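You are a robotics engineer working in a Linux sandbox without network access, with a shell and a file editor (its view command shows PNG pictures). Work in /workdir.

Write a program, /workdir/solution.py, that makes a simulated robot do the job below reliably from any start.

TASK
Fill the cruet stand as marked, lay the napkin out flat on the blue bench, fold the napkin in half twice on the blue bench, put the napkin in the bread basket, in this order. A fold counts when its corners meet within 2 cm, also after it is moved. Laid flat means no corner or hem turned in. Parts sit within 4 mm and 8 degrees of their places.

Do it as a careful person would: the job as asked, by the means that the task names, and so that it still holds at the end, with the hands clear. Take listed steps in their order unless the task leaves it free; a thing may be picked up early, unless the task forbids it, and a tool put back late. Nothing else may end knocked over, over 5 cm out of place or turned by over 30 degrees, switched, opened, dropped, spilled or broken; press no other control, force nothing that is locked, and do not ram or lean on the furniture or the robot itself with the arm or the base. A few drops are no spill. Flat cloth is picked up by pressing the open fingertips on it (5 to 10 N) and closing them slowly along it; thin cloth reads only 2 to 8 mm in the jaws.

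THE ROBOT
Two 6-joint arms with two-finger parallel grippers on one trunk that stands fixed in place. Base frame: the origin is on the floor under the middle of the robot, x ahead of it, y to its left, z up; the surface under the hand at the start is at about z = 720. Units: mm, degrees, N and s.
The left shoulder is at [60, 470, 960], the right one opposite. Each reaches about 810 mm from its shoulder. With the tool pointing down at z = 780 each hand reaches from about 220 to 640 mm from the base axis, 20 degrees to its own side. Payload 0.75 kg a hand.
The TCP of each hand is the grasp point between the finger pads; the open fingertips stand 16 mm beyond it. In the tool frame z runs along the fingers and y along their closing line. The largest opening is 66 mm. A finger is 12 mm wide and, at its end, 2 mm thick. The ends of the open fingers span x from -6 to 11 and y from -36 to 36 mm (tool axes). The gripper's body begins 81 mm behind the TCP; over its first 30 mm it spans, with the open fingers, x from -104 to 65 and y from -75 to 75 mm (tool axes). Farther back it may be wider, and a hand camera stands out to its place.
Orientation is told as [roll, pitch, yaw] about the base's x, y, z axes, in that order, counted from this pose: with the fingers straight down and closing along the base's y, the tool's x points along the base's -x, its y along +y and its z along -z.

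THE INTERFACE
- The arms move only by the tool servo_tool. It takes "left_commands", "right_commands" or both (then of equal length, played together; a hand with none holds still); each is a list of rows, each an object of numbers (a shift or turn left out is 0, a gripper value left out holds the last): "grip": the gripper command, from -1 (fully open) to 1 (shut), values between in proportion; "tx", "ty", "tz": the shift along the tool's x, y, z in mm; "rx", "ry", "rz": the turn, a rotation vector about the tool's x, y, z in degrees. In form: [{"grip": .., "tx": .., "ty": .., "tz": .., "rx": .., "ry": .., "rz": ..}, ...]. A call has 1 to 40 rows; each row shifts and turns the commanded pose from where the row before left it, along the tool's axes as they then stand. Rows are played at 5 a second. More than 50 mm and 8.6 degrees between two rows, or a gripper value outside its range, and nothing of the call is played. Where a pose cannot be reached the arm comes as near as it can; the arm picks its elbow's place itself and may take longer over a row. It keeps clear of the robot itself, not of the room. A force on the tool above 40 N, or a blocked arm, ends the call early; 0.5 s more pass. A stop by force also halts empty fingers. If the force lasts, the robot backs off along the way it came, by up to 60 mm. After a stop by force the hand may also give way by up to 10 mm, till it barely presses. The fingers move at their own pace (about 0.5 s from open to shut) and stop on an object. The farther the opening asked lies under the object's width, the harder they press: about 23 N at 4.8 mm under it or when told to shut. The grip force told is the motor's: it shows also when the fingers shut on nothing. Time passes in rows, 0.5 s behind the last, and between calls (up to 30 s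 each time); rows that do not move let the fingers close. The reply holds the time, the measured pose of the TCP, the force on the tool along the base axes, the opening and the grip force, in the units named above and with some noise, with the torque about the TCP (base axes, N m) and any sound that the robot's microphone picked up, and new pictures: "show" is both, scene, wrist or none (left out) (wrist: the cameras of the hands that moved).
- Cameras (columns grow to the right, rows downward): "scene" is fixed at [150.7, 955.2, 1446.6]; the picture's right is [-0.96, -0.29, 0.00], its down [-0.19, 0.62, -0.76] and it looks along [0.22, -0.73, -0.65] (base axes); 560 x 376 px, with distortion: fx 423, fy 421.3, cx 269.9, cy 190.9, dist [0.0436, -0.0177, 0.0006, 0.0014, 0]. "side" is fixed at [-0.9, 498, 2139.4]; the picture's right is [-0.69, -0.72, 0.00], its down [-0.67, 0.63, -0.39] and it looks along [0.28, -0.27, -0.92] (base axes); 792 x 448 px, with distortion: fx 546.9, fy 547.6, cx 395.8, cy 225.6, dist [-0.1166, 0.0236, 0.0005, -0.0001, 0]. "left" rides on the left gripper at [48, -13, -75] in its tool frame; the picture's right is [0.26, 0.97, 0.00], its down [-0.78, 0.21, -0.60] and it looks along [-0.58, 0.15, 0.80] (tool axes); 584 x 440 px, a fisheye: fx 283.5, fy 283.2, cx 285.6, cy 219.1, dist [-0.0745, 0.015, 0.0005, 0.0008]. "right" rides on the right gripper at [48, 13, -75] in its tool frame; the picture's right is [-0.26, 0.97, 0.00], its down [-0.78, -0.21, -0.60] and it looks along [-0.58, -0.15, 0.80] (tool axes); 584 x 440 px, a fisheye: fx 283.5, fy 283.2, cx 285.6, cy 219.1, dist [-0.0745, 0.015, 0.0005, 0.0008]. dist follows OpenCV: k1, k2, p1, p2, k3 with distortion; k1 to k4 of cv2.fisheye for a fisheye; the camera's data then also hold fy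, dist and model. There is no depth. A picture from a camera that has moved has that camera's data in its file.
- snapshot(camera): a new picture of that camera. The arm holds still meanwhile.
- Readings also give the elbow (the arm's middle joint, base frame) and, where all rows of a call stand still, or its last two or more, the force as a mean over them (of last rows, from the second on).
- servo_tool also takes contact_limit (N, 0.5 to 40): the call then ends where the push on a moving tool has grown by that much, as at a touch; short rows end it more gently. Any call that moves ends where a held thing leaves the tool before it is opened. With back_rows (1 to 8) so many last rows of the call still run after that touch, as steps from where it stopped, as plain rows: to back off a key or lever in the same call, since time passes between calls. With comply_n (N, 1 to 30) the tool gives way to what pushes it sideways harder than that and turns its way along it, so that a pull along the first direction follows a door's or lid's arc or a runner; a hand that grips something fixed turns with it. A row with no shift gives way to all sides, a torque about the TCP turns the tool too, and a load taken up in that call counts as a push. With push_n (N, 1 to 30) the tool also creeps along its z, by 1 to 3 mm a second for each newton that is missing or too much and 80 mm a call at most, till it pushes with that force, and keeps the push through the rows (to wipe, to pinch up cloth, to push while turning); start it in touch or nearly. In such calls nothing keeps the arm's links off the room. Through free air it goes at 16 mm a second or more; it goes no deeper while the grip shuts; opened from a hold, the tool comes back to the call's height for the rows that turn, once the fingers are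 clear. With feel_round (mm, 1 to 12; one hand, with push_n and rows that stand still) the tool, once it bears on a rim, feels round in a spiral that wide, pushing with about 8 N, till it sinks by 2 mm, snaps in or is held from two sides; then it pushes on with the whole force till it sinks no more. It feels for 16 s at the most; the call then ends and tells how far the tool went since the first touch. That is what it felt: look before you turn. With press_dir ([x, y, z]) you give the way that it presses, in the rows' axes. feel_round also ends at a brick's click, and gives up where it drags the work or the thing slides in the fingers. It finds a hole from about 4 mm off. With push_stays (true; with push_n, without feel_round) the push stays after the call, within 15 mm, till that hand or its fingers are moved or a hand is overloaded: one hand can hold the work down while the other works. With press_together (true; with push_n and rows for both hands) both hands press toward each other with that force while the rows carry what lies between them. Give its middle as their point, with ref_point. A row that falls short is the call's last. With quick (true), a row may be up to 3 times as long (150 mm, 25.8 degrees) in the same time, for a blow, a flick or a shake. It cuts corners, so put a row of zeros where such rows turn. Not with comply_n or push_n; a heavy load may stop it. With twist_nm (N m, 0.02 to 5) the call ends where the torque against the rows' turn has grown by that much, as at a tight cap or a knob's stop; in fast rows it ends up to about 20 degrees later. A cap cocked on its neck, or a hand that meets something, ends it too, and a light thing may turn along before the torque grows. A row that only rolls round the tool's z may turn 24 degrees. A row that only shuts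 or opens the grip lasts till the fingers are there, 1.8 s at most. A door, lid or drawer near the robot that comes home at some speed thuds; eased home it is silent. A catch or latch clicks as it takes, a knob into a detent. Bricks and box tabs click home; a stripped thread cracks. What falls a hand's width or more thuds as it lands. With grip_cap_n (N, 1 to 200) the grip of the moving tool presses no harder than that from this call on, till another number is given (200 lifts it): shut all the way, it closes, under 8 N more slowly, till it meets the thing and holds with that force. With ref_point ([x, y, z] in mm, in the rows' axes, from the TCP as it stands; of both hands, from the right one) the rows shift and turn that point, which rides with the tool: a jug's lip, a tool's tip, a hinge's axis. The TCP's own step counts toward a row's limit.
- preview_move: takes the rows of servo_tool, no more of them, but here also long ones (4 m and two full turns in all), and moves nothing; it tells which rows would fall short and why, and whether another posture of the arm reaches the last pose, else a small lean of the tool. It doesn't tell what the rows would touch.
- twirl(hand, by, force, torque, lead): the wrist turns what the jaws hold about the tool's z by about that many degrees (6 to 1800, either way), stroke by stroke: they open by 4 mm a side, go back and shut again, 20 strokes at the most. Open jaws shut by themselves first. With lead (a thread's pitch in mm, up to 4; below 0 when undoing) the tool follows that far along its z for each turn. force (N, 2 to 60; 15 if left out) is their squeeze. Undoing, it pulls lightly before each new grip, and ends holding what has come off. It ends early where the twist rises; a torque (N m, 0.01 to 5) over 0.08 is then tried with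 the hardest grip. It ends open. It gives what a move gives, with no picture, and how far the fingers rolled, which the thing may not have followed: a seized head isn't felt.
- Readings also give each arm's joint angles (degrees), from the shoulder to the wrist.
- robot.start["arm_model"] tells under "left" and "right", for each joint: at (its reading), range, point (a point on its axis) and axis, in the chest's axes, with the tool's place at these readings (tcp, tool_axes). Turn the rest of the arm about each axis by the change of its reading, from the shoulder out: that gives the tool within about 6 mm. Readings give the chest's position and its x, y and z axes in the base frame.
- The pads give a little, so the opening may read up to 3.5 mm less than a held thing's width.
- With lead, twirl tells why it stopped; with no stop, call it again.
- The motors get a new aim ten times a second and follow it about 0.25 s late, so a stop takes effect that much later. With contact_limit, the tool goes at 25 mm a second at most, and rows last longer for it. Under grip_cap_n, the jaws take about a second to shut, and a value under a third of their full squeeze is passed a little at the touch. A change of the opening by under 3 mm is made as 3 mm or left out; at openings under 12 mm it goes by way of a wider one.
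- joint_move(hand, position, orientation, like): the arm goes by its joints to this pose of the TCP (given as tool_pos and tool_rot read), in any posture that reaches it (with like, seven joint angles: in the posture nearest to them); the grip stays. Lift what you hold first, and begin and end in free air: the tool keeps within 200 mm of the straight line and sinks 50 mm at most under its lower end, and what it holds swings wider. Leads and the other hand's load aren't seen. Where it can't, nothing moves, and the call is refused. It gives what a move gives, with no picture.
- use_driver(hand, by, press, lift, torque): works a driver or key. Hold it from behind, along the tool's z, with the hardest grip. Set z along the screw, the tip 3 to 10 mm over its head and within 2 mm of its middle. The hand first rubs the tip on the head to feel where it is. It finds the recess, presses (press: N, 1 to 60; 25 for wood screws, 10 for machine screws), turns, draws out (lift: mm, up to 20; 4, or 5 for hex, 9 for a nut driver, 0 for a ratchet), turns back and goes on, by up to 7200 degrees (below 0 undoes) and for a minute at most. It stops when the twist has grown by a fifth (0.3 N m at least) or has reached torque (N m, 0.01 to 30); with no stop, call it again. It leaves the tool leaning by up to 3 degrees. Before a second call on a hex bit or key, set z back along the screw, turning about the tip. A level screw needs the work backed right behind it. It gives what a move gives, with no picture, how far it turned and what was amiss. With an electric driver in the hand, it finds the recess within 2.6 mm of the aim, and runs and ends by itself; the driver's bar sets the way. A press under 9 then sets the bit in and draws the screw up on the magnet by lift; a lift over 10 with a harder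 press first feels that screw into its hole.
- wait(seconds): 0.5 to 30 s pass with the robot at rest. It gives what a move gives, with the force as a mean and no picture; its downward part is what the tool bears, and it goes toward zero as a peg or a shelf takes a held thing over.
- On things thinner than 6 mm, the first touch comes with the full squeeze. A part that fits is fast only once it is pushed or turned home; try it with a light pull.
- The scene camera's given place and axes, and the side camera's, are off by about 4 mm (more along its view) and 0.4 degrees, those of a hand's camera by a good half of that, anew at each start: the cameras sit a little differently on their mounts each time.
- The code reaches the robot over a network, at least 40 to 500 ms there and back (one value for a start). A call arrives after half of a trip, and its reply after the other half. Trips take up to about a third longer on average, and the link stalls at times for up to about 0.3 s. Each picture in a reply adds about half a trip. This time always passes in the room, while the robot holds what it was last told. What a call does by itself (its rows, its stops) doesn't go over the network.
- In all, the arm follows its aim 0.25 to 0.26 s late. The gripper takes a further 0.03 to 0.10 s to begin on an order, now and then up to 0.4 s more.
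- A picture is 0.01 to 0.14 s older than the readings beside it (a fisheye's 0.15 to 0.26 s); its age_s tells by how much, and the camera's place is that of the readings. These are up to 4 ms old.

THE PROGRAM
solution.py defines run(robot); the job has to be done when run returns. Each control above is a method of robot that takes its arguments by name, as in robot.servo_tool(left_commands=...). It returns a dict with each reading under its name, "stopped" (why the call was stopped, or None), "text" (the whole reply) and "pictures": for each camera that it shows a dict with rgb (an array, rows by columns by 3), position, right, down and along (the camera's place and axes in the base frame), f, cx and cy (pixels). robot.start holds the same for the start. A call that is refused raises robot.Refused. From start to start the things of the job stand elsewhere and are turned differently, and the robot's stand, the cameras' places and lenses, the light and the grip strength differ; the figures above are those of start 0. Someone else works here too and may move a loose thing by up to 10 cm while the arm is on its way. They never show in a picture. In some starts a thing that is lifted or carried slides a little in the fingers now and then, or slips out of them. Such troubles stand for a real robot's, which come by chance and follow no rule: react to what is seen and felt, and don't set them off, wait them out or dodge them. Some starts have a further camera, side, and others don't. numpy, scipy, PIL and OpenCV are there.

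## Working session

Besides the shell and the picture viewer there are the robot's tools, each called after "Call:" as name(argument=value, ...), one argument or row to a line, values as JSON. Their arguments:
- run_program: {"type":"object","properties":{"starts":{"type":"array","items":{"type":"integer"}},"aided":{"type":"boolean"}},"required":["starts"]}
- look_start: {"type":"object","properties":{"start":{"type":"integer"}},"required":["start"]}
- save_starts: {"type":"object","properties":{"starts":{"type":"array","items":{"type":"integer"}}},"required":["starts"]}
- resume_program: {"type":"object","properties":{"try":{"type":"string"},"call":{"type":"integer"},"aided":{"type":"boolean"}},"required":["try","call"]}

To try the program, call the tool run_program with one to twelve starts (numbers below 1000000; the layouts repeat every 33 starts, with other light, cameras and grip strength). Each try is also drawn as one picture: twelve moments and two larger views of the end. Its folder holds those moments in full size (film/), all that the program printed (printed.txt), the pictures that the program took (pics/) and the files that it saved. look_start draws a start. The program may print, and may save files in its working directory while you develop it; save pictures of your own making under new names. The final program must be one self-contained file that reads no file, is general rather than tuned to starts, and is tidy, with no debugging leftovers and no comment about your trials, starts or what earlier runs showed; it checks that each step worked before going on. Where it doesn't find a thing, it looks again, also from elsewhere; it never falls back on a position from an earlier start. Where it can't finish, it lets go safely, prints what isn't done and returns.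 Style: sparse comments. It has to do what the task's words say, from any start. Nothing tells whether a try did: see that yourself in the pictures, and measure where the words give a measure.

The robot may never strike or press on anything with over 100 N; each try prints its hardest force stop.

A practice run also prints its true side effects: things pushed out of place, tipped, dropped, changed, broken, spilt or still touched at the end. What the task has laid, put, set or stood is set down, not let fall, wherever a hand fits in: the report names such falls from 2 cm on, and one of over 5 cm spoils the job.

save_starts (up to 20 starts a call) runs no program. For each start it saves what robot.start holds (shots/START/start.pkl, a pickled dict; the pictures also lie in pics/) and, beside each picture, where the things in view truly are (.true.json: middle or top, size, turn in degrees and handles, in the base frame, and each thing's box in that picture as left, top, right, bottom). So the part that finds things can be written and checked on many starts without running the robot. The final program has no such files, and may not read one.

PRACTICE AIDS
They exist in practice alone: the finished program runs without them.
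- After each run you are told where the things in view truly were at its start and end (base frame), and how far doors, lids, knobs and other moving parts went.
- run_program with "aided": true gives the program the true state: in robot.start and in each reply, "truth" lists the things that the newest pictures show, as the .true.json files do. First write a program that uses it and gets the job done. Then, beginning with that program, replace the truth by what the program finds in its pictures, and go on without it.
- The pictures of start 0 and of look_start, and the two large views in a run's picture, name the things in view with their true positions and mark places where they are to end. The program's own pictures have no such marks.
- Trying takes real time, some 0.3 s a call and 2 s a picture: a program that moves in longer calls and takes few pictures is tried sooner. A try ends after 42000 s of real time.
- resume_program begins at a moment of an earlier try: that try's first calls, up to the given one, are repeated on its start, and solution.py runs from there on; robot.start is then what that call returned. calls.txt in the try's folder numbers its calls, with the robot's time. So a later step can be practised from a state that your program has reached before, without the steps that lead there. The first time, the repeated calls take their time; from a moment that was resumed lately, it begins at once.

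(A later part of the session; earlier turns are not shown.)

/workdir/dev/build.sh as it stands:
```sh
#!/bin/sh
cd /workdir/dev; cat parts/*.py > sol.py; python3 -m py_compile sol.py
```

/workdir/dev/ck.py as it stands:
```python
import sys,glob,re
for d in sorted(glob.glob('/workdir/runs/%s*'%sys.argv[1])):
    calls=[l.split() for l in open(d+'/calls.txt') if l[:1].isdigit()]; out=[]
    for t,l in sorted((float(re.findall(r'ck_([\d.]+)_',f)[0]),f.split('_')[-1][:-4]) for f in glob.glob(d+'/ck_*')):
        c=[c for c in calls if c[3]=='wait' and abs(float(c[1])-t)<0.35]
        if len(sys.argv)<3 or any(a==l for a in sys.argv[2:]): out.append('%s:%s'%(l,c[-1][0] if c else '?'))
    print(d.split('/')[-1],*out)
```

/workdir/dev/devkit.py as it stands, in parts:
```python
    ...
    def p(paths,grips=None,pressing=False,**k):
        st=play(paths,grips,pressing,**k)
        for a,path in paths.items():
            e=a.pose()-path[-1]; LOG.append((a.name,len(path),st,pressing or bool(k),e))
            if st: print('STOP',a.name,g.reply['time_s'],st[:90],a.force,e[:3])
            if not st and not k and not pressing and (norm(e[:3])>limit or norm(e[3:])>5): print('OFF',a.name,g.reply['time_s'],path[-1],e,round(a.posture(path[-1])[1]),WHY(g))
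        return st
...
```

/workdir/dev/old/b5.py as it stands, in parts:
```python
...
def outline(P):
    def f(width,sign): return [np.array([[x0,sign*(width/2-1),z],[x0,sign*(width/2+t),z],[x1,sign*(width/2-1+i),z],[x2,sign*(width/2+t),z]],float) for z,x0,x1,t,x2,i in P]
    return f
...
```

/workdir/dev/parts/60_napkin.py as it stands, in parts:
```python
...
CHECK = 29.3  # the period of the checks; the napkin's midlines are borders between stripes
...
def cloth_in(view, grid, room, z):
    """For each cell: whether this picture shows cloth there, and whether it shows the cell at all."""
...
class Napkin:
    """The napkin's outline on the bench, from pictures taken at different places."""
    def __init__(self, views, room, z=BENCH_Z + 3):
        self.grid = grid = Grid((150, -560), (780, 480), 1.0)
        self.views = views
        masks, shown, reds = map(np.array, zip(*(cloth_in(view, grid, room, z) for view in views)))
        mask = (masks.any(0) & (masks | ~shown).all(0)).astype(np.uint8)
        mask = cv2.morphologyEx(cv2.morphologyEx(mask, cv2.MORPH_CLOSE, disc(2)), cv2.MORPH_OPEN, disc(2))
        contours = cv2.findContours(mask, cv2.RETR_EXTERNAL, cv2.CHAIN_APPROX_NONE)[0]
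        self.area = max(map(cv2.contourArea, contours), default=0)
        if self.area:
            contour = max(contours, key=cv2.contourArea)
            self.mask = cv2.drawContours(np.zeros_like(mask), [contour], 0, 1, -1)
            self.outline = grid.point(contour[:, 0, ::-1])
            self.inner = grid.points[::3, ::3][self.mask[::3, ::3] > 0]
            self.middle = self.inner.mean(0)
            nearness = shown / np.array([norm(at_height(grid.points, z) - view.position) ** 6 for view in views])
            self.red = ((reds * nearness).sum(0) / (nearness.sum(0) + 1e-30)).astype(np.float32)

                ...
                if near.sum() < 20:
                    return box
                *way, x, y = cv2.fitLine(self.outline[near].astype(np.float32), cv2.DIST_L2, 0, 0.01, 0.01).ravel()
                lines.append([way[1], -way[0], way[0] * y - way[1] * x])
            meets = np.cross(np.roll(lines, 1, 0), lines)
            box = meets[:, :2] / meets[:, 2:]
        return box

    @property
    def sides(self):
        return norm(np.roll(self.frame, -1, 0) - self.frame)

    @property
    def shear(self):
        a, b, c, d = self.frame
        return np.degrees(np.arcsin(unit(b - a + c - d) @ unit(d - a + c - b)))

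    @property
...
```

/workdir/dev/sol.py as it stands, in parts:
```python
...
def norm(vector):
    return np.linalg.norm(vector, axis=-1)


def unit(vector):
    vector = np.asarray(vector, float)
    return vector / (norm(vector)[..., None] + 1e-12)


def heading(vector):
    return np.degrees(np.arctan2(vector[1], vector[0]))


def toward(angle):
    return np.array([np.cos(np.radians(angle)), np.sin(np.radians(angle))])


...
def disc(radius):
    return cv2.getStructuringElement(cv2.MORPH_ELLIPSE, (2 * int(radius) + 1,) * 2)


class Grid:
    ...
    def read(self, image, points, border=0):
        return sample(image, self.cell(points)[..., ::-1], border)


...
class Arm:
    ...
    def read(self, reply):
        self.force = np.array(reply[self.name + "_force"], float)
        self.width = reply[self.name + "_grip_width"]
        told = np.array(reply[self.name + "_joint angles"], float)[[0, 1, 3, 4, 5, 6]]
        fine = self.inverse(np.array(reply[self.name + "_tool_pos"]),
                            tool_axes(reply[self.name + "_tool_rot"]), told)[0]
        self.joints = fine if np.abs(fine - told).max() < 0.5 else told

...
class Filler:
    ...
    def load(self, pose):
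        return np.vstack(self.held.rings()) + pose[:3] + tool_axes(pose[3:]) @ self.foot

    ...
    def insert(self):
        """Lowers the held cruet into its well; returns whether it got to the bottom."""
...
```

```bash
cd /workdir/dev; python3 ck.py 057_start8 | fold -w 200; python3 ck.py 057_start3 | fold -w 200; python3 - <<'E'
s=open('parts/60_napkin.py').read()
s=s.replace('''        self.views = views
        masks, shown, reds = map(np.array, zip(*(cloth_in(view, grid, room, z) for view in views)))
''','''        self.views = views  # dev
        masks, shown, reds = map(np.array, zip(*(cloth_in(view, grid, room, z) for view in views)))
        self.sights = list(zip(reds, shown))
''')
old=s[s.index('    @property\n    def shear'):s.index('    @property\n    def tip_gaps')]
new='''    def stripe_way(self, about):
        """The direction of the stripes that run near a given one."""
        core = cv2.erode(self.mask, disc(10))[::3, ::3] > 0
        angles = heading(about) + np.arange(-7, 7.1, 0.2)
        strength = np.zeros(len(angles))
        for red, shown in self.sights:
            used = core & shown[::3, ::3]
            points, values = self.grid.points[::3, ::3][used], red[::3, ::3][used]
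            bands = (points @ toward(heading(about) + 90) // (2 * CHECK)).astype(int)
            waves = np.exp(2j * np.pi / CHECK * points @ toward(angles + 90))
            for band in np.unique(bands):
                strength += np.abs((values[bands == band] - values.mean()) @ waves[bands == band])
        return toward(angles[np.argmax(strength)])

    @functools.cached_property
    def shear(self):
        """By how many degrees the weave is out of square; positive where the frame's first corner is acute."""
        a, b, c, d = self.frame
        return np.degrees(np.arcsin(self.stripe_way(b - a + c - d) @ self.stripe_way(d - a + c - b)))

    @functools.cached_property
    def tips(self):
        """For each corner of the frame: the outline's farthest point, the way into the cloth, and how blunt it is."""
        tips = []
        for corner, before, after in zip(self.frame, np.roll(self.frame, 1, 0), np.roll(self.frame, -1, 0)):
            inward = unit(unit(before - corner) + unit(after - corner))
            depth = self.outline @ inward
            front = self.outline[depth < depth.min() + 5]
            across = front @ toward(heading(inward) + 90)
            middle = (front[np.argmin(across)] + front[np.argmax(across)]) / 2
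            tips.append((middle + (depth.min() - middle @ inward) * inward, inward, np.ptp(across)))
        return tips

'''
s=s.replace(old,new)
open('parts/60_napkin.py','w').write(s)
E
./build.sh; cat > g10.py <<'E'
import sys,glob; sys.path.insert(0,'/workdir/dev')
from devkit import *
for r in sys.argv[1:]:
  for f in sorted(glob.glob('/workdir/runs/%s/look*.pkl'%r)):
    d=pickle.load(open(f,'rb')); oc=d['oc']
    if oc is None or d['t']['lies_open']<.88: continue
    N=Napkin(d['views'],d['room']); o=oc[[np.argmin(norm(oc[:,:2]-p)) for p in N.frame]]
    a,b,c,e=o[:,:2]; ts=np.degrees(np.arcsin(unit(b-a+c-e)@unit(e-a+c-b)))
    print(f[-17:-11],f[-6:-4],'sh %4.1f true %4.1f'%(N.shear,ts),'blunt',[int(t[2]) for t in N.tips],'in',[int((p[:2]-t[0])@t[1]) for p,t in zip(o,N.tips)])
E
python3 g10.py 057_start3 057_start8 057_start6 | paste - - | cut -c1-170
```

```text
057_start8 filled:239 room:260 look.0:266 look.1:290 look.2:323 look.3:349 look.4:382 look.5:414 look.6:450 look.7:483 look.8:516 look.9:547 look.10:579 look.11:597 look.12:626 look.13:657 look.14:691
 look.15:724 look.16:754 look.17:784 look.18:812 look.19:841 look.20:872 look.21:903 look.22:933 fold1.23:956 fold2.24:977 stowed.25:1007
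057_start3 filled:286 room:310 look.0:316 look.1:340 look.2:371 look.3:405 look.4:431 look.5:464 look.6:492 look.7:522 look.8:552 look.9:582 look.10:610 look.11:643 look.12:673 look.13:707 look.14:736
 look.15:771 look.16:801 look.17:831 look.18:860 look.19:892 look.20:922 look.21:954 look.22:982 look.23:1017 look.24:1052 look.25:1086 look.26:1115 look.27:1147 look.28:1180 look.29:1213
start3 09 sh -1.4 true -2.5 blunt [19, 11, 23, 12] in [-5, -3, -3, 0]	start3 11 sh -1.4 true -0.8 blunt [17, 9, 21, 16] in [-4, -3, -4, 0]
start3 12 sh -0.5 true  0.2 blunt [19, 12, 21, 12] in [-3, -3, -5, 0]	start3 13 sh  0.1 true  0.5 blunt [20, 12, 20, 14] in [-4, -3, -4, 1]
start3 14 sh -1.2 true -2.3 blunt [31, 10, 19, 9] in [11, -3, -6, 0]	start3 15 sh -0.1 true -1.5 blunt [31, 10, 17, 19] in [5, -3, -4, 2]
start3 16 sh -0.6 true  0.7 blunt [13, 12, 16, 13] in [2, -3, -5, 0]	start3 17 sh -1.7 true -3.4 blunt [18, 10, 19, 14] in [-5, -3, -4, -2]
start3 18 sh -2.6 true -1.7 blunt [13, 12, 19, 12] in [2, -2, -5, 0]	start3 19 sh -1.7 true -1.2 blunt [17, 12, 31, 15] in [-4, -3, 6, 1]
start3 20 sh -1.0 true -0.5 blunt [9, 10, 24, 16] in [-1, -2, 0, 0]	start3 21 sh -1.0 true  0.5 blunt [17, 10, 26, 19] in [-5, -2, -2, 4]
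start3 22 sh -0.9 true  0.6 blunt [9, 12, 20, 27] in [1, -2, -6, -4]	start3 23 sh -1.1 true -3.2 blunt [14, 13, 28, 16] in [-5, -2, 7, 1]
start3 24 sh -1.3 true -2.6 blunt [9, 13, 30, 12] in [2, -3, 6, 0]	start3 25 sh -1.7 true -7.9 blunt [17, 12, 27, 13] in [9, -2, -2, 2]
start3 26 sh -1.0 true -0.8 blunt [16, 10, 20, 12] in [1, -3, -5, 0]	start3 27 sh  0.4 true -8.6 blunt [20, 13, 13, 20] in [33, 0, -4, 0]
start3 28 sh -1.8 true -2.4 blunt [23, 12, 12, 17] in [-2, -4, 0, 0]	start3 29 sh  0.0 true  0.1 blunt [14, 14, 12, 14] in [2, -4, 3, -1]
start8 03 sh -1.8 true  1.7 blunt [13, 48, 19, 13] in [2, 15, -4, 2]	start8 04 sh -0.3 true  3.4 blunt [10, 45, 13, 14] in [0, 14, -4, 1]
start8 05 sh -0.9 true -4.6 blunt [16, 11, 49, 16] in [-1, -3, 16, 0]	start8 06 sh  0.7 true  5.3 blunt [11, 28, 12, 12] in [0, 15, -5, 0]
start8 07 sh -1.7 true -7.2 blunt [15, 13, 48, 16] in [0, -8, 16, 3]	start8 08 sh  1.7 true  6.6 blunt [13, 28, 17, 14] in [-9, 15, -2, 3]
start8 09 sh  1.3 true  6.4 blunt [12, 29, 17, 14] in [-7, 15, -2, 1]	start8 10 sh -1.4 true -6.7 blunt [13, 10, 50, 13] in [0, -3, 15, 3]
start8 12 sh  1.7 true  7.6 blunt [9, 52, 16, 14] in [-2, 14, 0, 3]	start8 13 sh  2.4 true  8.3 blunt [11, 24, 17, 16] in [2, 19, -1, 1]
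start8 14 sh  2.4 true  5.1 blunt [12, 34, 17, 13] in [0, -7, -1, 3]	start8 15 sh -1.9 true -2.9 blunt [13, 10, 16, 28] in [3, -3, -3, 0]
start8 16 sh -0.6 true -2.0 blunt [16, 12, 28, 13] in [1, -4, -8, 1]	start8 17 sh  0.7 true  1.0 blunt [16, 12, 16, 25] in [2, -4, 0, -4]
start8 18 sh  0.3 true  0.9 blunt [16, 16, 16, 16] in [2, -8, -1, 0]	start8 19 sh  0.5 true  3.1 blunt [12, 14, 14, 12] in [-3, -4, -3, 0]
start8 20 sh  0.3 true -0.4 blunt [14, 13, 21, 14] in [1, -2, -1, 1]	start8 21 sh -0.0 true  1.5 blunt [10, 13, 17, 13] in [-4, -3, -2, 2]
start8 22 sh -0.1 true  0.4 blunt [11, 14, 16, 16] in [2, -4, -3, 2]	start6 03 sh -1.1 true -2.1 blunt [37, 14, 16, 16] in [8, -1, -3, -2]
start6 04 sh  0.1 true  0.2 blunt [12, 30, 13, 16] in [2, 8, -1, -2]	start6 05 sh -1.3 true -1.3 blunt [13, 32, 14, 14] in [-1, 6, 2, -2]
start6 06 sh -1.5 true -1.3 blunt [14, 28, 13, 12] in [0, 5, 2, -3]	start6 07 sh -0.5 true -1.4 blunt [16, 14, 13, 11] in [-1, 3, 2, -4]
```

```bash
cd /workdir; wc -l dev/parts/*.py; cat solution.py
```

```text
   391 dev/parts/10_base.py
   253 dev/parts/20_stand.py
   157 dev/parts/30_room.py
   178 dev/parts/40_things.py
   160 dev/parts/50_survey.py
    83 dev/parts/52_mover.py
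   309 dev/parts/55_fill.py
   194 dev/parts/60_napkin.py
   431 dev/parts/70_cloth.py
   188 dev/parts/75_scoop.py
  2344 total
import sys; sys.path.insert(0,'/workdir/dev')
from devkit import *
def run(robot):
    D=Dev(robot); g,S,M,F,H,K=D.g,D.S,D.M,D.F,D.H,D.K
    D.says=('before','clamped','laid'); D.pics=('up','half'); D.zooms=True
    with quiet(): N=H.see('fold1')
    N=K.fold_over(N)
    K.stow(N); K.see_stowed()
```

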